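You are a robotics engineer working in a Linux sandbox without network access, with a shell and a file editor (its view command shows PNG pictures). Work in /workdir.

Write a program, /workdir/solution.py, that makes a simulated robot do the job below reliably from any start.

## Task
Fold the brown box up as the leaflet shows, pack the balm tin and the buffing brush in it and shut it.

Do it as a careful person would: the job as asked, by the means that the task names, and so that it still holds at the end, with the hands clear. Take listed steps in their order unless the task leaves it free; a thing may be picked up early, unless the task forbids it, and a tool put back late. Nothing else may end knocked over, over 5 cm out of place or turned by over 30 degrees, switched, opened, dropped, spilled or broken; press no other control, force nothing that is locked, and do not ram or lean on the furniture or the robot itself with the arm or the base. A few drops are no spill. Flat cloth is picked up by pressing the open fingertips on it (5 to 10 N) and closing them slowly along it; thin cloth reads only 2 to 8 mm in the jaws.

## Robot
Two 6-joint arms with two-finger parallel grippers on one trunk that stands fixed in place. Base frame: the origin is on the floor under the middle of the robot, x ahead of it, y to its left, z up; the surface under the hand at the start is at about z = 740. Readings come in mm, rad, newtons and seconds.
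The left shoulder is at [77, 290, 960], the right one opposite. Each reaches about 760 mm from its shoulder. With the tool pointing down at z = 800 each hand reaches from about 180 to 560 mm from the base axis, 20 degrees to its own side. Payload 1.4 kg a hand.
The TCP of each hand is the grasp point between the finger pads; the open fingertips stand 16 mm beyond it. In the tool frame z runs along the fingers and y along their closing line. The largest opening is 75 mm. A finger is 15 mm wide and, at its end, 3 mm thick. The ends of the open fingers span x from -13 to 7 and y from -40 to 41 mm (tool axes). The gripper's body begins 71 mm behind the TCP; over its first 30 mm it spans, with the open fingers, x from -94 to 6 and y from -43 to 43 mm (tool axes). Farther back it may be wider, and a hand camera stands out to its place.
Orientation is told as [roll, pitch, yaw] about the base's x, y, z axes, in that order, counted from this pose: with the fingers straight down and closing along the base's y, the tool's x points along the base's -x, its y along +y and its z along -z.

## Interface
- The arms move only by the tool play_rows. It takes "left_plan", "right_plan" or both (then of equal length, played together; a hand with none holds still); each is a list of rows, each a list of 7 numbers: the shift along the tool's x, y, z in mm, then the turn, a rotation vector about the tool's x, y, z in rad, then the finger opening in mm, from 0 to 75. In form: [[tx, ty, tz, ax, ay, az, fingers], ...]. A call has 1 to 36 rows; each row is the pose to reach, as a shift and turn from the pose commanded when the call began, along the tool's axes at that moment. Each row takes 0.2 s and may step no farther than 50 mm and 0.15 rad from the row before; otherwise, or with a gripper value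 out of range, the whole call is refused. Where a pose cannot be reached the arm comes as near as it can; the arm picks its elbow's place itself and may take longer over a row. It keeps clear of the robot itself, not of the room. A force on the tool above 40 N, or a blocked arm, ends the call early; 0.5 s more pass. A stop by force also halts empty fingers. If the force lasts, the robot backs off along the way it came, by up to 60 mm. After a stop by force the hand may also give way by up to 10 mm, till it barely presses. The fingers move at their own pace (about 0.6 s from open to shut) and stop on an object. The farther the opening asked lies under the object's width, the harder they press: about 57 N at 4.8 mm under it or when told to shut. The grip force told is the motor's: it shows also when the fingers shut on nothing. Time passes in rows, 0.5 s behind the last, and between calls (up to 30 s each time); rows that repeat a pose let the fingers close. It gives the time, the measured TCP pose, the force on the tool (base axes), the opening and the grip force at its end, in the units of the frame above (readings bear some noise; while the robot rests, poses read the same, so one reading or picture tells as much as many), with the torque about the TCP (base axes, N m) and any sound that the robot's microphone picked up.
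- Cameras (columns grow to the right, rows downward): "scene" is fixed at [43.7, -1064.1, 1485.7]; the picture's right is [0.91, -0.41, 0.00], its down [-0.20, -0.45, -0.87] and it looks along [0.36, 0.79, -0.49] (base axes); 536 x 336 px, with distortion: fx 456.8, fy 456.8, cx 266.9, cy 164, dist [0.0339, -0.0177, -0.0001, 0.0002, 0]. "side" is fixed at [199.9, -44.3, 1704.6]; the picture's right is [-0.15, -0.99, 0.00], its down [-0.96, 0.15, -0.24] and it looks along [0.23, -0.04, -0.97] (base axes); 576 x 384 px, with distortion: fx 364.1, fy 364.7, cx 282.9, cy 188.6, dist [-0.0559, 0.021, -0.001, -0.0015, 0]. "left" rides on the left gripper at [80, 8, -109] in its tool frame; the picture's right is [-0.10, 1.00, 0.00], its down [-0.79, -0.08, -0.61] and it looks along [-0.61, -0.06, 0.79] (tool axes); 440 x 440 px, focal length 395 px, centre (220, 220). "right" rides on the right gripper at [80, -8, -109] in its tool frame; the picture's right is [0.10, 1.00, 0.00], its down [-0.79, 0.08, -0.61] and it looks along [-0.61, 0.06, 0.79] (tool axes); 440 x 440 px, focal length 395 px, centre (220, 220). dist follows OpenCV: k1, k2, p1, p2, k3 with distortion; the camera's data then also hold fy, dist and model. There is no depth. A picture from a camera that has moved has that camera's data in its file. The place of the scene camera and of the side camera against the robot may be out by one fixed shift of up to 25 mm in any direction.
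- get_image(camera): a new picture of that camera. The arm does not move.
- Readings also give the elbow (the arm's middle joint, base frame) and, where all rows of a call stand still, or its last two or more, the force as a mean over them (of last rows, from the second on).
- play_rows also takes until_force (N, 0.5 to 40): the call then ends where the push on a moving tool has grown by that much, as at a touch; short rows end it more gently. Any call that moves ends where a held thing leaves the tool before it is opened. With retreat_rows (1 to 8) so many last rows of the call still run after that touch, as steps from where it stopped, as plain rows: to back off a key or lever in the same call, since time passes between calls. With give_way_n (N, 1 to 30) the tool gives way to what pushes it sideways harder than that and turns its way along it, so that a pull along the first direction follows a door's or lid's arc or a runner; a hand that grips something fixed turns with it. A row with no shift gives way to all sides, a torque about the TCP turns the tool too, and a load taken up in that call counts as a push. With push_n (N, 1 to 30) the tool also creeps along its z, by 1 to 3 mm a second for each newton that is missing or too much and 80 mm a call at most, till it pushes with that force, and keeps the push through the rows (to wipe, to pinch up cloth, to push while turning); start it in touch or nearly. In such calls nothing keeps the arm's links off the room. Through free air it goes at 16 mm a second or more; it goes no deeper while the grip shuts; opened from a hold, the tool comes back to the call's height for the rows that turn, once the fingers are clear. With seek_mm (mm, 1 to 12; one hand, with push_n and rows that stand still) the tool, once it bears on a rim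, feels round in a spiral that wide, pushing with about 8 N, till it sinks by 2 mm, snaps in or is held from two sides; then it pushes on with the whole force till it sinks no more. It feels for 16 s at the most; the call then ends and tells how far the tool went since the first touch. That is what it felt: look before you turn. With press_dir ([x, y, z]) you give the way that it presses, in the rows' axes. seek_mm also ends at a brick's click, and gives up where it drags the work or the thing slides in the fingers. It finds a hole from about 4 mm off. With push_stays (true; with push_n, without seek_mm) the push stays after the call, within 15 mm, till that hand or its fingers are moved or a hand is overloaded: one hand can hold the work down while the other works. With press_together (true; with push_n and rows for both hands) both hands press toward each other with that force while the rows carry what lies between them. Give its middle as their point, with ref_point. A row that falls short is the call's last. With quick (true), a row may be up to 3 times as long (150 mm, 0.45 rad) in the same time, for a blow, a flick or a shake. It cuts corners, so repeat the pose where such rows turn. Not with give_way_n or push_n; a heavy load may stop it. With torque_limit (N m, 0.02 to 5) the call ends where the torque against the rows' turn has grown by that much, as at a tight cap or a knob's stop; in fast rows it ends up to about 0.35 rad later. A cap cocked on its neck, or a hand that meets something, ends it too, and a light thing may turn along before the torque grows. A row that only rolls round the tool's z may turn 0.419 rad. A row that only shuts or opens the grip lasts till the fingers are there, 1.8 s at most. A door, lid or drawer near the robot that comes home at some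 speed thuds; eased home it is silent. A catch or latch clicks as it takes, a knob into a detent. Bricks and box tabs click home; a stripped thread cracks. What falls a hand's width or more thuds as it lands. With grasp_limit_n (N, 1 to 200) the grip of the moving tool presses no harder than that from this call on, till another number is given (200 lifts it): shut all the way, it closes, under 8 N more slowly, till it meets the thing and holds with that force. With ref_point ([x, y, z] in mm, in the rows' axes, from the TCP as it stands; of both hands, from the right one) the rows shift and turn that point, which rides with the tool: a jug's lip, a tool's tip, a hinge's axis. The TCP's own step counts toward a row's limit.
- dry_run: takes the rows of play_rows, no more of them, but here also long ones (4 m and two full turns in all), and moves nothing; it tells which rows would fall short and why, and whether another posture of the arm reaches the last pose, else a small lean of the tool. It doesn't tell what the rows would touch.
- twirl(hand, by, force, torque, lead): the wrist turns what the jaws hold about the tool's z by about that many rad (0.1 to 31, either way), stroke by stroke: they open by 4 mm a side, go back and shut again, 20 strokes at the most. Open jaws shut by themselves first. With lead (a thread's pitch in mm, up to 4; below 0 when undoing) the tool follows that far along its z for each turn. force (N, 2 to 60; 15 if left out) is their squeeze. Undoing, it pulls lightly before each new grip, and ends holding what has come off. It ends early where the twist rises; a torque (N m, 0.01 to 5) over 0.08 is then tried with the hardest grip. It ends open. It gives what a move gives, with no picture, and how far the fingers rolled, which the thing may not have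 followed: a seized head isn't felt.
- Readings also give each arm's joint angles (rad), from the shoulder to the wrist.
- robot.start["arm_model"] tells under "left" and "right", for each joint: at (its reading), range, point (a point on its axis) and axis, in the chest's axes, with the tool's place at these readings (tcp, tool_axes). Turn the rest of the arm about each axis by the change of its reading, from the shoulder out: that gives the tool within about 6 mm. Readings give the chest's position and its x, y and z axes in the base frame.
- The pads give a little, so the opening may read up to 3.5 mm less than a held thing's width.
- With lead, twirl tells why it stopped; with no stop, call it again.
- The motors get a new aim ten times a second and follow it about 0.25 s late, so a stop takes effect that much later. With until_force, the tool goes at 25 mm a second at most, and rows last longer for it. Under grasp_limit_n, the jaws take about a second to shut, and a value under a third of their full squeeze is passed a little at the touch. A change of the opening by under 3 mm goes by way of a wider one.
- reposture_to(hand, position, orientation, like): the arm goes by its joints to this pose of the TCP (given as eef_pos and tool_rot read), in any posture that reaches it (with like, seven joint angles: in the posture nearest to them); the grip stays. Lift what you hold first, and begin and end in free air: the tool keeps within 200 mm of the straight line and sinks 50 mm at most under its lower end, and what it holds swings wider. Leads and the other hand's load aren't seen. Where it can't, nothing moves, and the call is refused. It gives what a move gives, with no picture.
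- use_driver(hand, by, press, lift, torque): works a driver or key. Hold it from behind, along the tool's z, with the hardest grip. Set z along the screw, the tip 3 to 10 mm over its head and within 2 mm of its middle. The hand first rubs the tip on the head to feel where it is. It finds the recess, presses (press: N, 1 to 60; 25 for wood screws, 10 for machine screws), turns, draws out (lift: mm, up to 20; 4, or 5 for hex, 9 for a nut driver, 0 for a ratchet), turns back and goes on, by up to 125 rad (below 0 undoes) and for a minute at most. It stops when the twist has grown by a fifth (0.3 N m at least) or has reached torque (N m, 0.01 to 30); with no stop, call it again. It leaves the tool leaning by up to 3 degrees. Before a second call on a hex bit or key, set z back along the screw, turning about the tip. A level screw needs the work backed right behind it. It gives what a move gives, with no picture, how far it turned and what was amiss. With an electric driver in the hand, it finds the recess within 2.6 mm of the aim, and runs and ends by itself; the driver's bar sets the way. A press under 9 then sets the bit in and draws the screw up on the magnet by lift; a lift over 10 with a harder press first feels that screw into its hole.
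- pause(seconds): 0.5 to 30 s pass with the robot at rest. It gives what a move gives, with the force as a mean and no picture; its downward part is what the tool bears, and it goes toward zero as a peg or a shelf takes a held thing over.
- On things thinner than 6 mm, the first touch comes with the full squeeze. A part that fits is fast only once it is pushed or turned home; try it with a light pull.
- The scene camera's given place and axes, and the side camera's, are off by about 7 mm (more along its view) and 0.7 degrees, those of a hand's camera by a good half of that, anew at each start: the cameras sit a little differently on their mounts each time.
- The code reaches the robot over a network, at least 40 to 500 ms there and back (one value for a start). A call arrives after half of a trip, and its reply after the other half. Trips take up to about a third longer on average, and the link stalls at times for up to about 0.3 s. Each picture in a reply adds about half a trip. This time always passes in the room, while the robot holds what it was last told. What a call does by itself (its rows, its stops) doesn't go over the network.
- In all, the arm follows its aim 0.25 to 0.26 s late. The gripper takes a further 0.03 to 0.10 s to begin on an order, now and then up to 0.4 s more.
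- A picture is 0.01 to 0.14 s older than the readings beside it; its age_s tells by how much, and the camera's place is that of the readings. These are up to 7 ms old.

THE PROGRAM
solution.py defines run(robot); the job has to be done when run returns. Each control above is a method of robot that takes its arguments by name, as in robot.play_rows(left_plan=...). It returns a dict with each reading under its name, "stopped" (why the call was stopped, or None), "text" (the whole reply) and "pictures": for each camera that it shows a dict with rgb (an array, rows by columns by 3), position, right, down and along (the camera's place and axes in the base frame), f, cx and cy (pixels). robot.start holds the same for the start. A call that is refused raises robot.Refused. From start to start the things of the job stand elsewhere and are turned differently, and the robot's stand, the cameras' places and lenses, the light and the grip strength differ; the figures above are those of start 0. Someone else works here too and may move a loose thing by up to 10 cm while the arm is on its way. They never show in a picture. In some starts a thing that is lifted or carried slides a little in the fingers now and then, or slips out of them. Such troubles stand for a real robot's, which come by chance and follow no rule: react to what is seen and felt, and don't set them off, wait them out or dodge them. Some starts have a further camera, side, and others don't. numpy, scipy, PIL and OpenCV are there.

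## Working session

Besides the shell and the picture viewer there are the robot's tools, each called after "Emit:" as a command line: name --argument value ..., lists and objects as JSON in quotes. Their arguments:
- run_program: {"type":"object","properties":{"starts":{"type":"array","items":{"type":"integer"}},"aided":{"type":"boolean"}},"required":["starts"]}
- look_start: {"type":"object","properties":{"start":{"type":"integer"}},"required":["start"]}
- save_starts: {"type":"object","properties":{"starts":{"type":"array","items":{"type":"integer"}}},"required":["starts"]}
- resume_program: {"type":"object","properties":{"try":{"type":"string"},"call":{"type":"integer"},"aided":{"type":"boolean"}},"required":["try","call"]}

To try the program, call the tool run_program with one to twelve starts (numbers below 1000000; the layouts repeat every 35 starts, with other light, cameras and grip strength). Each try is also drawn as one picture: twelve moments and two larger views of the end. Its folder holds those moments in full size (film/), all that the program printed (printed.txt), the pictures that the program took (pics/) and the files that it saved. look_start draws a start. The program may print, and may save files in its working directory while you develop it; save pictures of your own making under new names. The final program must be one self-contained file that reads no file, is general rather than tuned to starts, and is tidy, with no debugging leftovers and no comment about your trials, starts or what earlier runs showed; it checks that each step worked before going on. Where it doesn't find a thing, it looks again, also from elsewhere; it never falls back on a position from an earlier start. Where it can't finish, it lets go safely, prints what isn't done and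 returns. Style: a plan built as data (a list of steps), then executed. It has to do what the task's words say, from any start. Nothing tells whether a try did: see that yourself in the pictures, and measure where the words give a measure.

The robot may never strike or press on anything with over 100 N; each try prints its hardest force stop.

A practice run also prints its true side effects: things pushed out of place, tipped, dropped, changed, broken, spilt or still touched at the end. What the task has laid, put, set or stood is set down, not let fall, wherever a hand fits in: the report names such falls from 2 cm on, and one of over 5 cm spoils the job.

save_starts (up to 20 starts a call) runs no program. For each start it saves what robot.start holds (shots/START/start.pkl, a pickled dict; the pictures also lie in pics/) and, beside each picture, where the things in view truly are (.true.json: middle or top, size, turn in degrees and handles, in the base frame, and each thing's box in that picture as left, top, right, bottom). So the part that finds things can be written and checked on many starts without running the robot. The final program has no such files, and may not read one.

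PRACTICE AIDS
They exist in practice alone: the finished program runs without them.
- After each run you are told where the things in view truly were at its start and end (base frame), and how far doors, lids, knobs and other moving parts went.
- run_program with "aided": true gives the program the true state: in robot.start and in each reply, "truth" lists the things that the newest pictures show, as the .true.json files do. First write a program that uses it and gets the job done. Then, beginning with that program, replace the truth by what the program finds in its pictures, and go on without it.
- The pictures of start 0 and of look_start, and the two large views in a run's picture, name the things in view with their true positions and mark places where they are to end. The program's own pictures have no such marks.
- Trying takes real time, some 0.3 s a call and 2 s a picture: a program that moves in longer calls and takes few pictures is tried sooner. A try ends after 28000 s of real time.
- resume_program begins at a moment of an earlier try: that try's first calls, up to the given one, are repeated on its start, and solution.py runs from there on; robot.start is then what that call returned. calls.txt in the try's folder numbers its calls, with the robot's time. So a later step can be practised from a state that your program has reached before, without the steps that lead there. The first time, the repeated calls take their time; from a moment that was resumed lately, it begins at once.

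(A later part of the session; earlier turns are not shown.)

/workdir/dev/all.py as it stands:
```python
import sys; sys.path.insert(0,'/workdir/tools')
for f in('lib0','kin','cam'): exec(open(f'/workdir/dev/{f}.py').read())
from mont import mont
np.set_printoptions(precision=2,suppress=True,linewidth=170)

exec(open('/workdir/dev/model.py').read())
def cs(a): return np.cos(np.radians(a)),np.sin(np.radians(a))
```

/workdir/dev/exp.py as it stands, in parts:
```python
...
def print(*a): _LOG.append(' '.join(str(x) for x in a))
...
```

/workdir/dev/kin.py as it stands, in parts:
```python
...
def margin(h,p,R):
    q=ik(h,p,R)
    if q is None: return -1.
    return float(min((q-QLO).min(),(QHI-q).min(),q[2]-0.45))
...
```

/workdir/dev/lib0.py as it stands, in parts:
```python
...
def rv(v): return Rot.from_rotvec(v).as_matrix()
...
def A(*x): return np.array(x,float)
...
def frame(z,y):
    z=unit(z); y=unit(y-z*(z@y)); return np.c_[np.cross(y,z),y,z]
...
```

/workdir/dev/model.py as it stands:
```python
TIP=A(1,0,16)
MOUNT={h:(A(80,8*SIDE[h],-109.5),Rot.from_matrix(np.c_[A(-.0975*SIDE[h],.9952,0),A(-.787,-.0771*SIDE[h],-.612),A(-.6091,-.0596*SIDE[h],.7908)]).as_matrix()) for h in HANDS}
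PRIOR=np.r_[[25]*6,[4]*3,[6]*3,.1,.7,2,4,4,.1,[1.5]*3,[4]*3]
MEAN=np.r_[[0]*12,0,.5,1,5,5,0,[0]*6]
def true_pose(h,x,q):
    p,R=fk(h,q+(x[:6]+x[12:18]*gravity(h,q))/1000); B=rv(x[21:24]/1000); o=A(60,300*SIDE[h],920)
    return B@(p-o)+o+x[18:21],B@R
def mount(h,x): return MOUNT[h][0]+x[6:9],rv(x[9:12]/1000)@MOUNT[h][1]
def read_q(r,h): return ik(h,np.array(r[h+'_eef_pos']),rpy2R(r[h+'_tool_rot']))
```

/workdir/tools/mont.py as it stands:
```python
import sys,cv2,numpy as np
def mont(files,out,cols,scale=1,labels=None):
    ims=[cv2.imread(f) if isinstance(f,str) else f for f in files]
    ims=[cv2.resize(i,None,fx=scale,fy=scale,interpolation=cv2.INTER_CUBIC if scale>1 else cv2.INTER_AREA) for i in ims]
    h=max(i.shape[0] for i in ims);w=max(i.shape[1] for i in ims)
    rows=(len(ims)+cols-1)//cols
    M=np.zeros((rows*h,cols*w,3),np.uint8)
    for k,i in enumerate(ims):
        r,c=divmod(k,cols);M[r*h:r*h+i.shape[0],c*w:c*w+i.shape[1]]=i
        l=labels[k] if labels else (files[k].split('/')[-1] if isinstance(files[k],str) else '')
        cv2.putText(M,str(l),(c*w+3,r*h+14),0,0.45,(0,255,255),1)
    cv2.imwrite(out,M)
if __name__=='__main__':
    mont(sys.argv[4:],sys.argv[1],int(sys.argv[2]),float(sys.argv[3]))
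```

```bash
cd /workdir; cat > /tmp/t.py <<'E'
exec(open('/workdir/dev/all.py').read())
UP=A(0,0,1); h='right'
print('u azimuth from radial (cols 0..180 step 15); entry: pitch with which 33..TOP is feasible')
for lo,top in((33,150),(33,135),(38,90)):
  print('range',lo,top)
  for r in range(200,641,40):
    o=[]
    for a in range(0,181,15):
        u=A(*cs(a),0); H=A(60+r,-300,744); ok='  .'
        for pitch in(0,8,-8,15,-15,25,-25,35,-35):
            for flip in(1,-1):
                def m(th,rr=33):
                    c,s=cs(th); e=c*u+s*UP; n=s*u-c*UP; R=frame(rv(n*np.radians(pitch))@-e,n*flip); return margin(h,H+rr*e-R@TIP,R)
                if ok=='  .' and m(lo,60)>.04 and all(m(th)>.04 for th in np.linspace(lo,top,8)): ok=f'{pitch:3d}'
        o.append(ok)
    print(r,' '.join(o))
E
python3 /tmp/t.py
```

```text
u azimuth from radial (cols 0..180 step 15); entry: pitch with which 33..TOP is feasible
range 33 150
200   .   .   . -15   0   0   0   0   0  -8   . -35   .
240   .   .   .   . -15   0   0   0  -8   .   .   .   .
280   .   .   .   . -25  -8   0   0 -15   .   .   .   .
320   .   .   .   . -35 -15   0  -8 -25   .   .   .   .
360   .   .   .   . -35 -15   0 -15 -35   .   .   .   .
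400   .   .   .   .   . -25  -8 -25 -35   .   .   .   .
440   .   .   .   .   . -25 -15 -25   .   .   .   .   .
480   .   .   .   .   . -35 -15 -35   .   .   .   .   .
520   .   .   .   .   .   . -25 -35   .   .   .   .   .
560   .   .   .   .   .   . -35   .   .   .   .   .   .
600   .   .   .   .   .   . -35   .   .   .   .   .   .
640   .   .   .   .   .   .   .   .   .   .   .   .   .
range 33 135
200   .   .   . -15   0   0   0   0   0   0   0   8  25
240   .   .   .   . -15   0   0   0   0   0   0   8  25
280   .   .   .   . -25  -8   0   0   0   0   .   .   .
320   .   .   .   . -35 -15   0   0  -8 -15   .   .   .
360   .   .   .   . -35 -15   0   0 -15 -25   .   .   .
400   .   .   .   .   . -25  -8  -8 -25 -35   .   .   .
440   .   .   .   .   . -25 -15 -15 -25   .   .   .   .
480   .   .   .   .   . -35 -15 -25 -35   .   .   .   .
520   .   .   .   .   .   . -25 -35   .   .   .   .   .
560   .   .   .   .   .   . -35   .   .   .   .   .   .
600   .   .   .   .   .   . -35   .   .   .   .   .   .
640   .   .   .   .   .   .   .   .   .   .   .   .   .
range 38 90
200   . -25  -8   0   0   0   0   0   0   0   0   8  25
240   .   . -25 -15   0   0   0   0   0   0   0   8  25
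280   .   .   . -25 -15   0   0   0   0   0   0   8  25
320   .   .   . -35 -25  -8   0   0   0   0   0   0  15
360   .   .   .   . -25 -15   0   0   0   0   0   0   0
400   .   .   .   . -35 -15  -8   0   0   0   0   0   0
440   .   .   .   .   . -25  -8   0   0   0   0   0   0
480   .   .   .   .   . -35 -15   0   0   0   0   0   0
520   .   .   .   .   . -35 -25 -15 -15  -8  -8   0   0
560   .   .   .   .   .   . -35 -25 -25 -25  -8   .   .
600   .   .   .   .   .   . -35 -35 -35 -35 -35   .   .
640   .   .   .   .   .   .   .   .   .   .   .   .   .
```

```bash
cd /workdir; ls; ls dev tools runs | head -100; wc -l dev/*.py
```

```text
dev
pics
runs
shots
solution.py
start0
tools
v
dev:
all.py
cal0.py
cam.py
e1.py
e10.py
e11.py
e12.py
e13.py
e14.py
e15.py
e16.py
e17.py
e18.py
e19.py
e2.py
e20.py
e21.py
e3.py
e4.py
e5.py
e6.py
e7.py
e8.py
e9.py
exp.py
exp2.py
fit0.py
kin.py
layouts.pkl
lib0.py
model.py
tip.py

runs:
003_start0
004_start0
005_start0
006_start0
007_start0
008_start0
009_start0
010_start0
011_start0
012_start0
013_start0
014_start0
015_start0
016_start0
017_start0
018_start0
019_start0
020_start0
021_start0
022_start0
023_start0

tools:
log.sh
mk.sh
mont.py
    7 dev/all.py
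    2 dev/cal0.py
   22 dev/cam.py
   14 dev/e1.py
   22 dev/e10.py
   27 dev/e11.py
   50 dev/e12.py
   44 dev/e13.py
   23 dev/e14.py
   26 dev/e15.py
   24 dev/e16.py
   10 dev/e17.py
   13 dev/e18.py
   22 dev/e19.py
   27 dev/e2.py
   17 dev/e20.py
    6 dev/e21.py
   21 dev/e3.py
   14 dev/e4.py
   25 dev/e5.py
   14 dev/e6.py
   16 dev/e7.py
   28 dev/e8.py
   21 dev/e9.py
   72 dev/exp.py
  127 dev/exp2.py
   47 dev/fit0.py
   51 dev/kin.py
   48 dev/lib0.py
    9 dev/model.py
   12 dev/tip.py
  861 total
```

```bash
cd /workdir; cat dev/lib0.py dev/kin.py dev/model.py dev/cal0.py; cat tools/mk.sh tools/log.sh
```

```text
import time, pickle, copy
import numpy as np, cv2
from scipy.spatial.transform import Rotation as Rot
R0=np.diag([-1.,1.,-1.])
def rpy2R(r): return Rot.from_euler('xyz',r).as_matrix()@R0
def R2rpy(R): return Rot.from_matrix(R@R0).as_euler('xyz')
def rv(v): return Rot.from_rotvec(v).as_matrix()
def lg(R): return Rot.from_matrix(R).as_rotvec()
def A(*x): return np.array(x,float)
def unit(v): v=np.asarray(v,float); return v/np.linalg.norm(v)
def frame(z,y):
    z=unit(z); y=unit(y-z*(z@y)); return np.c_[np.cross(y,z),y,z]
HANDS=('left','right')
class Bot:
    def __init__(s,robot):
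        s.r=robot; s.last=robot.start; s.cmd={}; s.grip={}; s.log=[]
        for h in HANDS:
            s.cmd[h]=s.pose(h); s.grip[h]=min(75,s.last[h+'_finger_gap'])
    def pose(s,h): return np.array(s.last[h+'_eef_pos'],float),rpy2R(s.last[h+'_tool_rot'])
    def play(s,paths,**kw):
        plans={}
        n=max(len(p) for p in paths.values())
        for i in range(0,n,36):
            for h,path in paths.items():
                path=list(path)+[path[-1]]*(n-len(path))
                p0,R=s.cmd[h]
                plans[h+'_plan']=[[*map(float,R.T@(p-p0)),*map(float,lg(R.T@Q)),float(g)] for p,Q,g in path[i:i+36]]
            s.last=s.r.play_rows(**plans,**kw)
            s.log.append({k:v for k,v in s.last.items() if k!='pictures'})
            for h,path in paths.items():
                p,Q,g=path[min(i+35,len(path)-1)]
                s.cmd[h]=(p,Q); s.grip[h]=g
            if hasattr(s,'store'): s.store.append(({h:s.cmd[h] for h in HANDS},{k:v for k,v in s.last.items() if k not in('pictures','truth')}))
            if s.last['stopped']:
                print('STOPPED',s.last['stopped'])
                for h in paths: s.cmd[h]=s.pose(h)
                break
        return s.last
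    def line(s,h,p=None,R=None,g=None,step=30,turn=0.12,frm=None):
        p0,Q0,g0=frm or (*s.cmd[h],s.grip[h])
        p=p0 if p is None else np.array(p,float); R=Q0 if R is None else R; g=g0 if g is None else g
        w=lg(R@Q0.T); n=int(max(1,np.ceil(np.linalg.norm(p-p0)/step),np.ceil(np.linalg.norm(w)/turn)))
        return [(p0+(p-p0)*k/n,rv(w*k/n)@Q0,g) for k in range(1,n+1)]
    def go(s,h,p=None,R=None,g=None,step=30,turn=0.12,**kw):
        return s.play({h:s.line(h,p,R,g,step,turn)},**kw)
    def pic(s,cam):
        r=s.r.get_image(camera=cam); s.lastpic=r
        return r['pictures'][cam]
SIDE={'left':1.,'right':-1.}
QLO=A(-2.583,-1.535,0.035,-1.535,0.035,-2.059); QHI=A(3.019,2.059,3.054,1.535,3.106,2.059)
CHEST=A(0,0,960.)
def Rx(a): c,s=np.cos(a),np.sin(a); return np.array([[1,0,0],[0,c,-s],[0,s,c]])
def Ry(a): c,s=np.cos(a),np.sin(a); return np.array([[c,0,s],[0,1,0],[-s,0,c]])
def Rz(a): c,s=np.cos(a),np.sin(a); return np.array([[c,-s,0],[s,c,0],[0,0,1]])
TOOLAX=np.array([[0,0,1.],[0,1,0],[-1,0,0]])
def chain(h,q):
    s=SIDE[h]
    p1=CHEST+A(60,300*s,0); R1=Rz(-s*q[0])
    p2=p1+R1@A(20,0,0); R2=R1@Ry(q[1])
    p3=p2+R2@A(0,0,264); R3=R2@Ry(q[2]-np.pi/2)
    p4=p3+R3@A(245,0,60); R4=R3@Ry(q[3])
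    p5=p4+R4@A(74,0,0); R5=R4@Rz(s*(q[4]-np.pi/2))
    R6=R5@Rx(-s*q[5])
    p=p5+R6@A(166.3,0,-44)
    pts=np.array([p1,p2,p3,p4,p5,p5]); axes=np.array([A(0,0,-s),R1[:,1],R1[:,1],R1[:,1],s*R4[:,2],-s*R5[:,0]])
    return p,R6@TOOLAX,pts,axes
def fk(h,q): return chain(h,q)[:2]
def ik(h,p,R):
    s=SIDE[h]; R6=R@TOOLAX.T
    w=p-R6@A(166.3,0,-44)-CHEST-A(60,300*s,0)
    a=np.arctan2(w[1],w[0]); M=Rz(-a)@R6
    phi=np.arcsin(np.clip(M[1,0],-1,1)); th=np.arctan2(-M[2,0],M[0,0])
    N=(Ry(th)@Rz(phi)).T@M; roll=np.arctan2(N[2,1],N[1,1])
    u=np.hypot(w[0],w[1])-20-74*np.cos(th); v=w[2]+74*np.sin(th)
    L2=np.hypot(245,60); d=np.hypot(u,v)
    c=(d*d-264**2-L2**2)/(2*264*L2)
    if abs(c)>1: return None
    e=np.arccos(c); q2=np.arctan2(u,v)-np.arctan2(L2*np.sin(e),264+L2*c)
    q3=e+np.arctan2(60,245)
    return A(-s*a,q2,q3,th-q2-q3+np.pi/2,np.pi/2+s*phi,-s*roll)
def margin(h,p,R):
    q=ik(h,p,R)
    if q is None: return -1.
    return float(min((q-QLO).min(),(QHI-q).min(),q[2]-0.45))
def joints(r,h): return np.delete(np.array(r[h+'_joint angles'],float),2)
def jline(b,h,p,R,g=None,step=40,turn=0.13):
    q0=ik(h,*b.cmd[h]); q1=ik(h,np.array(p,float),R); g=b.grip[h] if g is None else g
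    for n in range(1,200):
        P=[fk(h,q0+(q1-q0)*k/n) for k in range(n+1)]
        if all(np.linalg.norm(a[0]-c[0])<=step and np.linalg.norm(lg(a[1]@c[1].T))<=turn for a,c in zip(P,P[1:])): break
    return [(a,Q,g) for a,Q in P[1:]]
CAMP={h:A(80,8*SIDE[h],-109) for h in HANDS}
def gravity(h,q):
    p,R,pts,ax=chain(h,q)
    masses=[(1.5,(pts[1]+pts[2])/2,1),(1.0,(pts[2]+pts[3])/2,2),(0.45,(pts[3]+pts[4])/2,3),(0.4,pts[4],4),(0.8,p+R@A(-35,0,-95),5)]
    t=np.zeros(6)
    for m,c,k in masses:
        for j in range(k+1): t[j]+=ax[j]@np.cross(c-pts[j],A(0,0,-9.81*m))/1000
    return t
TIP=A(1,0,16)
MOUNT={h:(A(80,8*SIDE[h],-109.5),Rot.from_matrix(np.c_[A(-.0975*SIDE[h],.9952,0),A(-.787,-.0771*SIDE[h],-.612),A(-.6091,-.0596*SIDE[h],.7908)]).as_matrix()) for h in HANDS}
PRIOR=np.r_[[25]*6,[4]*3,[6]*3,.1,.7,2,4,4,.1,[1.5]*3,[4]*3]
MEAN=np.r_[[0]*12,0,.5,1,5,5,0,[0]*6]
def true_pose(h,x,q):
    p,R=fk(h,q+(x[:6]+x[12:18]*gravity(h,q))/1000); B=rv(x[21:24]/1000); o=A(60,300*SIDE[h],920)
    return B@(p-o)+o+x[18:21],B@R
def mount(h,x): return MOUNT[h][0]+x[6:9],rv(x[9:12]/1000)@MOUNT[h][1]
def read_q(r,h): return ik(h,np.array(r[h+'_eef_pos']),rpy2R(r[h+'_tool_rot']))
CAL={'left':np.array([5.6, -2.1, -8.01, 7.21, 17.03, -17.25, 3.31, 0.98, 0.41, 1.74, -0.27, -2.44, -0.0, 0.12, 0.8, 5.67, 7.7, -0.0, 0.49, 0.47, 0.11, 9.57, -1.5, -0.14]),'right':np.array([-6.42, 4.86, 1.9, -0.69, -24.37, 22.03, 5.31, 0.37, -6.71, -6.3, -1.21, -1.83, -0.0, 0.21, -0.17, 9.96, 19.25, -0.0, -0.35, -2.32, 1.02, -4.67, -8.48, -0.16])}
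BOX0=([439.99, -100.94, 740.0],-2.5833723906422996)
#!/bin/bash
cd /workdir; cat dev/lib0.py dev/kin.py dev/cam.py dev/model.py dev/cal0.py dev/exp.py dev/exp2.py dev/$1.py > solution.py; python3 -c "import ast;ast.parse(open('solution.py').read())"
#!/bin/bash
cd /workdir; cat $(ls -d runs/* | tail -1)/log.txt | sed "s/\. / /g; s/  */ /g; s/\[ /[/g; s/ \]/]/g; s/\.\]/]/g; s/'//g; s/right /R/g; s/left /L/g"; echo
```

```bash
cd /workdir; cat dev/exp.py dev/exp2.py dev/e16.py; cat /tmp/g2.py 2>/dev/null
```

```text
class X(Bot):
    """experiment helper: tip poses in the box frame"""
    def __init__(s,robot):
        super().__init__(robot); s.c=A(*BOX0[0]); s.RB=Rz(BOX0[1]); s.T={}
    def home(s):
        for h in HANDS:
            p=A(250,400*SIDE[h],980)
            s.last=s.r.reposture_to(hand=h,position=list(p),orientation=[0,0,0]); s.cmd[h]=(p,R0)
    def tip(s,h):
        p,R=true_pose(h,CAL[h],read_q(s.last,h)); return s.RB.T@(p+R@TIP-s.c),s.RB.T@R
    def nominal(s,h,t,R):
        R=s.RB@R; p=s.c+s.RB@np.array(t,float)-R@TIP; pn,Rn=p,R
        for _ in range(3):
            q=ik(h,pn,Rn)
            if q is None: raise ValueError(f'unreachable {h} {t}')
            a,Q=true_pose(h,CAL[h],q); pn=pn+p-a; Rn=R@Q.T@Rn
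        if margin(h,pn,Rn)<0: print('MARGIN',h,t,ik(h,pn,Rn))
        return pn,Rn
    def path(s,h,way,step=30,turn=.12):
        out=[];frm=(*s.cmd[h],s.grip[h])
        for t,R,g in way:
            out+=s.line(h,*s.nominal(h,t,R),g,step,turn,frm); frm=out[-1]
        return out
    def to(s,h,t,R,g=None,step=30,**kw):
        r=s.play({h:s.path(h,[(t,R,s.grip[h] if g is None else g)],step)},**kw); s.chk(); return r
    def jto(s,h,t,R,g=None):
        r=s.play({h:jline(s,h,*s.nominal(h,t,R),g)}); s.chk(); return r
    def chk(s):
        for l in s.last['text'].split('\n'):
            if any(w in l for w in('short','sound','click','heard','thud')): print('!!',l[:200])
    def rep(s,label,h=None,*names):
        T={t['name'].replace('brown box ',''):t for t in s.last.get('truth',[])}; s.T=T
        o=f'{label} t={s.last["time"]}'
        if h: o+=f' tip {s.tip(h)[0].round(1)} F {(s.RB.T@np.array(s.last[h+"_contact_force"])).round(1)} g {s.last[h+"_finger_gap"]}'
        if 'brown box' in T:
            b=T['brown box']; o+=f' box {(s.RB.T@(A(*b["centre"])-s.c)).round(0)} {b["yaw"]} {b["tilt"]}'
        print(o,{n:T[n]['now'] for n in names if n in T})
def tool(az,tilt,roll=0.):
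    """fingers point down, leaning by tilt toward azimuth az (deg); roll 0: camera behind"""
    return Rz(np.radians(az))@Ry(-np.radians(tilt))@R0@Rz(np.radians(roll))
np.set_printoptions(precision=2,suppress=True,linewidth=200)
import builtins
_LOG=[]
def print(*a): _LOG.append(' '.join(str(x) for x in a))
def run(robot):
    import traceback
    b=X(robot); b.store=[]
    try: main(b,robot)
    except Exception: print(traceback.format_exc()); builtins.print(traceback.format_exc()[-500:])
    open('log.txt','w').write('\n'.join(_LOG)); pickle.dump(b.store,open('store.pkl','wb'))
def low(R,g):
    """lowest fingertip corner, relative to TIP"""
    return min((R@(A(x,s*y,16)-TIP))[2] for x in(-4,6.5) for s in(-1,1) for y in(g/2,g/2+3))
def fz(b,h): return b.last[h+'_contact_force'][2]
def touch(b,h,t,R,g,want=6.,z0=0.,k=4.):
    """t: TIP xy; lowers the lowest corner onto height z0; returns commanded TIP"""
    t=A(t[0],t[1],z0-low(R,g)); c=t+A(0,0,4)
    b.to(h,c,R,g,step=8); b.last=b.r.pause(seconds=.5)
    c=c+(t+A(0,0,2)-b.tip(h)[0]); b.to(h,c,R,g)
    for i in range(8):
        F=fz(b,h)
        if F>want-1.5: break
        e=t-b.tip(h)[0]; c=c+A(e[0]*.5*(i<2),e[1]*.5*(i<2),-min(1.2,(want-F)/k)); b.to(h,c,R,g)
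    return c
def sync(b):
    """box frame from the truth"""
    T={t['name'].replace('brown box ',''):t for t in b.last['truth']}; b.T=T
    b.c=A(*T['brown box']['centre'][:2],740); b.RB=Rz(np.radians(T['brown box']['yaw']))
def ang(b,*names):
    T={t['name'].replace('brown box ',''):t for t in b.last['truth']}
    return [T[n]['now'] if n in T else None for n in names]
def cs(a): return np.cos(np.radians(a)),np.sin(np.radians(a))
UP=A(0,0,1)
STIFF=A(300,330,220,28,17,10); FLEX=A(0,.5,1,5,5,0)/1000
class Y(X):
    def nominal(s,h,t,R,f=None,at=None):
        p,Q=X.nominal(s,h,t,R)
        if f is None: return p,Q
        q=ik(h,p,Q); p,Q,pts,ax=chain(h,q); c=p+Q@TIP+(s.RB@at if at is not None else 0)
        tau=np.einsum('ij,ij->i',ax,np.cross(c-pts,s.RB@f))/1000
        return fk(h,q+tau*(1/STIFF+FLEX))
    def path(s,h,way,step=30,turn=.12):
        out=[];frm=(*s.cmd[h],s.grip[h])
        for t,R,g,*ld in way:
            out+=s.line(h,*s.nominal(h,t,R,*ld),g,step,turn,frm); frm=out[-1]
        return out
    def run(s,h,way,step=30,**kw):
        r=s.play({h:s.path(h,way,step)},**kw); s.chk(); return r
    def F(s,h): return s.RB.T@np.array(s.last[h+'_contact_force'])
    def gap(s,h): return s.last[h+'_finger_gap']
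    def box(s):
        T={t['name']:t for t in s.last['truth']}['brown box']
        return np.r_[(s.RB.T@(A(*T['centre'])-s.c))[:2],(T['yaw']-np.degrees(np.arctan2(s.RB[1,0],s.RB[0,0]))+180)%360-180].round(0)
    def land(s,h,t,R,g,press,at=None):
        """returns the aim that presses so"""
        s.run(h,[(t+UP*12,R,g),(t+UP*4,R,g)],step=10)
        e=t+UP*4-s.tip(h)[0]; t=t+e*A(.7,.7,0)
        s.run(h,[(t+UP*1,R,g)]+[(t,R,g,-UP*press*k,at) for k in(.3,.65,1,1)])
        t=t-UP*np.clip((press-s.F(h)[2])/3,-3,3)
        s.run(h,[(t,R,g,-UP*press,at)])
        return t
def hand_frame(u,phi,pitch,flip):
    c,s=cs(phi); y=c*u+s*UP; z=s*u-c*UP
    z=rv(y*np.radians(pitch))@z
    return frame(z,y*flip),y
def geom(th,L,a,d):
    c,s=cs(th); e=A(L*c+1.5*s+a,L*s-1.5*c-1.5); g=np.sqrt(max(e@e-d*d,1))
    return g,np.degrees(np.arctan2(e[1],e[0])-np.arctan2(d,g))
def run(robot):
    import traceback
    b=Y(robot); b.store=[]
    try: main(b,robot)
    except Exception: print(traceback.format_exc()); builtins.print(traceback.format_exc()[-300:])
    open('log.txt','w').write('\n'.join(_LOG)); pickle.dump(b.store,open('store.pkl','wb'))
def lean(b,h,t,tilt,roll=0,daz=0):
    w=b.c+b.RB@t-A(60,300*SIDE[h],0)
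    return b.RB.T@tool(np.degrees(np.arctan2(w[1],w[0]))+daz,tilt,roll)
def hold(b,h,xy,tilt,press=25,roll=0,daz=0):
    t=A(*xy,3); R=lean(b,h,t,tilt,roll,daz); t=t-UP*low(R,0)
    b.jto(h,t+UP*70,R,0); b.land(h,t,R,0,press); print('hold',b.tip(h)[0].round(0),b.F(h).round(0))
def unhold(b,h):
    t,R=b.tip(h); b.run(h,[(t+UP*3,R,b.grip[h]),(t+UP*80,R,b.grip[h])],step=20)
def fold(b,h,name,H,u,L,pitch,flip,top=155,wait=8,G=10,press=26,th0=0):
    def rep(l):
        t,R=b.tip(h); g=b.gap(h); y=R[:,1]*np.sign(R[:,1]@u); f=lambda p:A((p-H)@u,p[2]).round(0)
        print(l,'in',f(t-y*g/2),'out',f(t+y*g/2),'F',A(b.F(h)@u,b.F(h)[2]).round(0),'G',b.last[h+'_grip_force'],g,'box',b.box(),ang(b,name))
    g=75; phi=-2.6; R,y=hand_frame(u,phi,pitch,flip); a=g-L-3.5
    lift=-low(hand_frame(u,0,pitch,flip)[0],0)
    t=H+UP*(1.5+lift)-a*u+y*g/2
    b.jto(h,t+UP*60,R,g)
    if th0<10:
        t=b.land(h,t,R,g,press); rep('touch'); inner=t-y*g/2
        b.play({h:b.line(h,g=0)*2},grasp_limit_n=G); rep('close')
        a=b.gap(h)-L; inner=inner+u*(g-b.gap(h))/2; way=[]
        for th in np.arange(2.5,41,2.5):
            gg,phi=geom(th,L,a,0); R,y=hand_frame(u,phi,pitch,flip); k=min(1,th/5)
            way.append((inner+y*gg/2+UP*3*cs(phi)[1],R,0,-UP*press-u*2*k,-y*k*gg/2))
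        b.run(h,way); rep('rolled')
        b.last=b.r.pause(seconds=4); rep('held')
        t=inner+y*gg/2+UP*4
        b.run(h,[(t+u*4,R,75)]*2,grasp_limit_n=200); rep('let go'); th0=20
    R,y=hand_frame(u,-2,pitch,flip); way=[]
    def P(th,k=1):
        c,s=cs(th); e=c*u+s*UP; n=s*u-c*UP
        o=H+(L*e+1.5*n-UP*11 if th<90 else (L-11)*e+1.5*n)
        f=-4.6*n-3.5*e*min(1,max(0,(80-th)/40)) if th<90 else -200/(L-11)*n
        return o-y*g/2+UP*lift,R,g,f*k,y*g/2
    t=P(th0)[0]; t[2]=max(t[2],6+lift)
    b.run(h,[(t+u*6+UP*6,R,g),(t+u*5,R,g)],step=8); rep('ready')
    b.run(h,[(t,R,g),(t,)+P(th0,.5)[1:],(t,)+P(th0)[1:]]); rep('push')
    for lo,hi in((th0+5,50),(55,90),(95,125),(130,top)):
        b.run(h,[P(th) for th in np.arange(lo,hi+1,5)]); rep(f'th {hi}')
    b.last=b.r.pause(seconds=wait); rep('held')
    b.run(h,[P(th,(th-85)/70) for th in range(top-10,84,-10)]+[(P(85)[0]+u*8,R,g),(P(85)[0]+u*8+UP*50,R,g)]); rep('off')
def best(b,h,H,u,L):
    o=[]
    for pitch in(0,10,-10,20,-20,30,-30,40,-40):
        for flip in(1,-1):
            m=min(margin(h,b.c+b.RB@t-b.RB@R@TIP,b.RB@R) for t,R in((H+u*10,hand_frame(u,-2.6,pitch,flip)[0]),(H+UP*18,hand_frame(u,33,pitch,flip)[0]),(H-u*30+UP*8,hand_frame(u,30,pitch,flip)[0]),(H+u*10+UP*60,hand_frame(u,-2,pitch,flip)[0])))
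            o.append((min(m,.12)-abs(pitch)*1e-3,pitch,flip))
    print(h,max(o)); return max(o)[1:]
def fork(b,h,name,H,u,L,pitch,flip,top=155,wait=8,G=10,press=26):
    def rep(l):
        t,R=b.tip(h); g=b.gap(h); y=R[:,1]*np.sign(R[:,1]@u); f=lambda p:A((p-H)@u,p[2]).round(0)
        print(l,'in',f(t-y*g/2),'out',f(t+y*g/2),'F',A(b.F(h)@u,b.F(h)[2]).round(0),'G',b.last[h+'_grip_force'],g,'box',b.box(),ang(b,name))
    lift=-low(hand_frame(u,0,pitch,flip)[0],0)
    def W(I,g,phi,cmd,k=1):
        R,y=hand_frame(u,phi,pitch,flip)
        return I+y*g/2+UP*2.5*max(0,cs(phi)[1]),R,cmd,-UP*press-u*2*k,-y*k*g/2
    g=75; R,y=hand_frame(u,-2.6,pitch,flip); a=g-L-3.5
    t=H+UP*(1.5+lift)-a*u+y*g/2
    b.jto(h,t+UP*60,R,g)
    t=b.land(h,t,R,g,press); rep('touch'); I=t-y*g/2
    for th0,th1 in((0,40),(21,80)):
        b.play({h:b.line(h,g=0)*2},grasp_limit_n=G); rep('close')
        g=b.gap(h); d=max(L*cs(th0)[1]-2,0); a=g-L*cs(th0)[0]-1.5*cs(th0)[1]; I=I+u*(75-g)/2
        for part in np.array_split(np.arange(th0+2.5,th1+1,2.5),2):
            way=[W(I,*geom(th,L,a,d),0,min(1,(th-th0)/5)) for th in part]
            b.run(h,way); rep(f'rolled {part[-1]}')
        b.last=b.r.pause(seconds=4); rep('held')
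        g,phi=geom(th1,L,a,d)
        if th0==0:
            b.run(h,[W(I,75,phi*k,75,k) for k in(1,.75,.5,.25,0,0)],grasp_limit_n=200); rep('back')
    t,R=b.tip(h); b.run(h,[(t+UP*4+u*6,R,75)]*2+[(t+UP*40+u*6,hand_frame(u,0,pitch,flip)[0],75)],grasp_limit_n=200); rep('let go')
    sync(b); th0=ang(b,name)[0]; g=75; a=g-L*cs(th0)[0]-1.5*cs(th0)[1]-3; R,y=hand_frame(u,0,pitch,flip)
    t=H+UP*(1.5+lift)-a*u+y*g/2; b.run(h,[(t+UP*40,R,g)])
    t=b.land(h,t,R,g,press); rep('touch'); I=t-y*g/2
    T=np.arange(th0,top+.1,.5); c,s=cs(T); r=24.5
    tipphi=np.degrees(np.arctan2(r*s-1.5*c-1.5,a+r*c+1.5*s)); phi=np.where(T<110,(T-th0)/(110-th0)*np.interp(110,T,tipphi),tipphi)
    cp,sp=cs(phi); gs=np.where(T-phi<90,(a+L*c+1.5*s)*cp+(L*s-1.5*c-1.5)*sp,(a*s+1.5+1.5*c)/(s*cp-c*sp))
    marks=np.linspace(75,gs[-1],int((75-gs[-1])/3.05)+1)[1:]; way=[]; last=75
    for m in marks:
        for x in(last+(m-last)/2,m): way.append(W(I,x,np.interp(-x,-gs,phi),m,min(1,(75-x)/10)))
        last=m
    for part in np.array_split(np.arange(len(way)//2),4):
        b.run(h,way[2*part[0]:2*part[-1]+2]); rep(f'to {np.interp(-marks[part[-1]],-gs,T):.0f}')
    b.last=b.r.pause(seconds=wait); rep('held')
    b.run(h,[W(I,x,np.interp(-x,-gs,phi),x) for x in np.arange(gs[-1]+8,62,8)]); rep('open')
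    t,R=b.tip(h); b.run(h,[(t+UP*5,R,62),(t+UP*70,R,62)]); rep('off')
UP=A(0,0,1)
def main(b,robot):
    b.cmd={h:b.pose(h) for h in HANDS}
    h='left'; b.play({h:b.line(h,g=45)*3}); sync(b)
    def rep(l):
        T={t['name']:t for t in b.last['truth']}['brown box']
        print(l,b.last['time'],'M',(b.RB.T@b.last[h+'_torque']).round(2),ang(b,'right side'))
    H=A(91.5,0,1.5)
    def P(th,r,g):
        c,s=cs(th); e=A(c,0,s); n=A(s,0,-c)
        return H+r*e,frame(rv(n*np.radians(34))@-e,-n),g
    now=65; r=20; b.to(h,*P(now,r,30)); b.play({h:b.line(h,g=0)*3})
    for top,hold,rest in((125,5,65),(125,10,65),(125,30,70),(125,90,75),(145,0,80),(145,10,80),(145,30,85)):
        b.play({h:b.path(h,[P(t,r,0) for t in range(now,top+1,5)])}); b.chk()
        for k in range(0,hold,30): b.last=robot.pause(seconds=min(hold-k,30))
        rep(f'held {hold}')
        now=rest+15
        b.play({h:b.path(h,[P(t,r,0) for t in range(top,now-1,-5)])}); b.chk()
        b.play({h:b.path(h,[P(now,r,g) for g in (8,16,24,32,40,50)])}); a=ang(b,'right side')
        b.last=robot.pause(seconds=20); print('   open',a,'wait',ang(b,'right side')); sync(b)
        now=int(ang(b,'right side')[0]/5)*5; r=20
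        b.to(h,*P(now,r,30)); b.play({h:b.line(h,g=0)*3})
    b.to(h,*P(now,r,40)); b.to(h,*P(now,120,40)); b.pic('left')
    for i in range(4): b.last=robot.pause(seconds=30); rep('wait')
exec(open('/tmp/g.py').read().split('def pts')[0])
def balls(h,ch,g):
    p,R,J,ax=ch; s=SIDE[h]; T=lambda *v:p+R@A(*v); out=[]
    def cap(a,b,r,n,k): out.extend([np.r_[a+(b-a)*t,r,k] for t in np.linspace(0,1,n)])
    cap(J[2],J[3],35,8,0); cap(J[3],J[4],35,3,1); a=ax[4]*s; cap(J[4]+a*50,J[4]+a*75,38,2,2)
    cap(T(-44,0,-170),T(-44,0,-95),30,4,3); cap(T(85,8*s,-116),T(85,8*s,-116),22,1,4); cap(T(0,8*s,-118),T(55,8*s,-118),8,4,5)
    for y in(-1,1):
        cap(T(-88,y*30,-72),T(-6,y*30,-72),17,4,6)
        cap(T(-92,y*(g/2+14),-56),T(-6,y*(g/2+14),-56),14,4,7)
        cap(T(-45,y*(g/2+8),-32),T(-3,y*(g/2+8),-32),10,3,8); cap(T(-18,y*(g/2+3),-10),T(0,y*(g/2+3),-10),7,2,9); cap(T(1,y*(g/2+2),11),T(1,y*(g/2+2),11),6,1,10)
    return np.array(out)
o=[]
for a,gl,b,g in C:
    P=balls('left',a,gl); Q=balls('right',b,g); d=np.linalg.norm(P[:,None,:3]-Q[None,:,:3],axis=-1)-P[:,None,3]-Q[None,:,3]
    i,j=np.unravel_index(d.argmin(),d.shape); o.append((d.min(),*sorted((P[i,4],Q[j,4]))))
o=np.array(o); print(np.percentile(o[:,0],[0,5,25,50,75,95,100]))
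for k in sorted(set(map(tuple,o[:,1:]))): print([int(v) for v in k],o[(o[:,1:]==k).all(1),0].round(0).astype(int))
```

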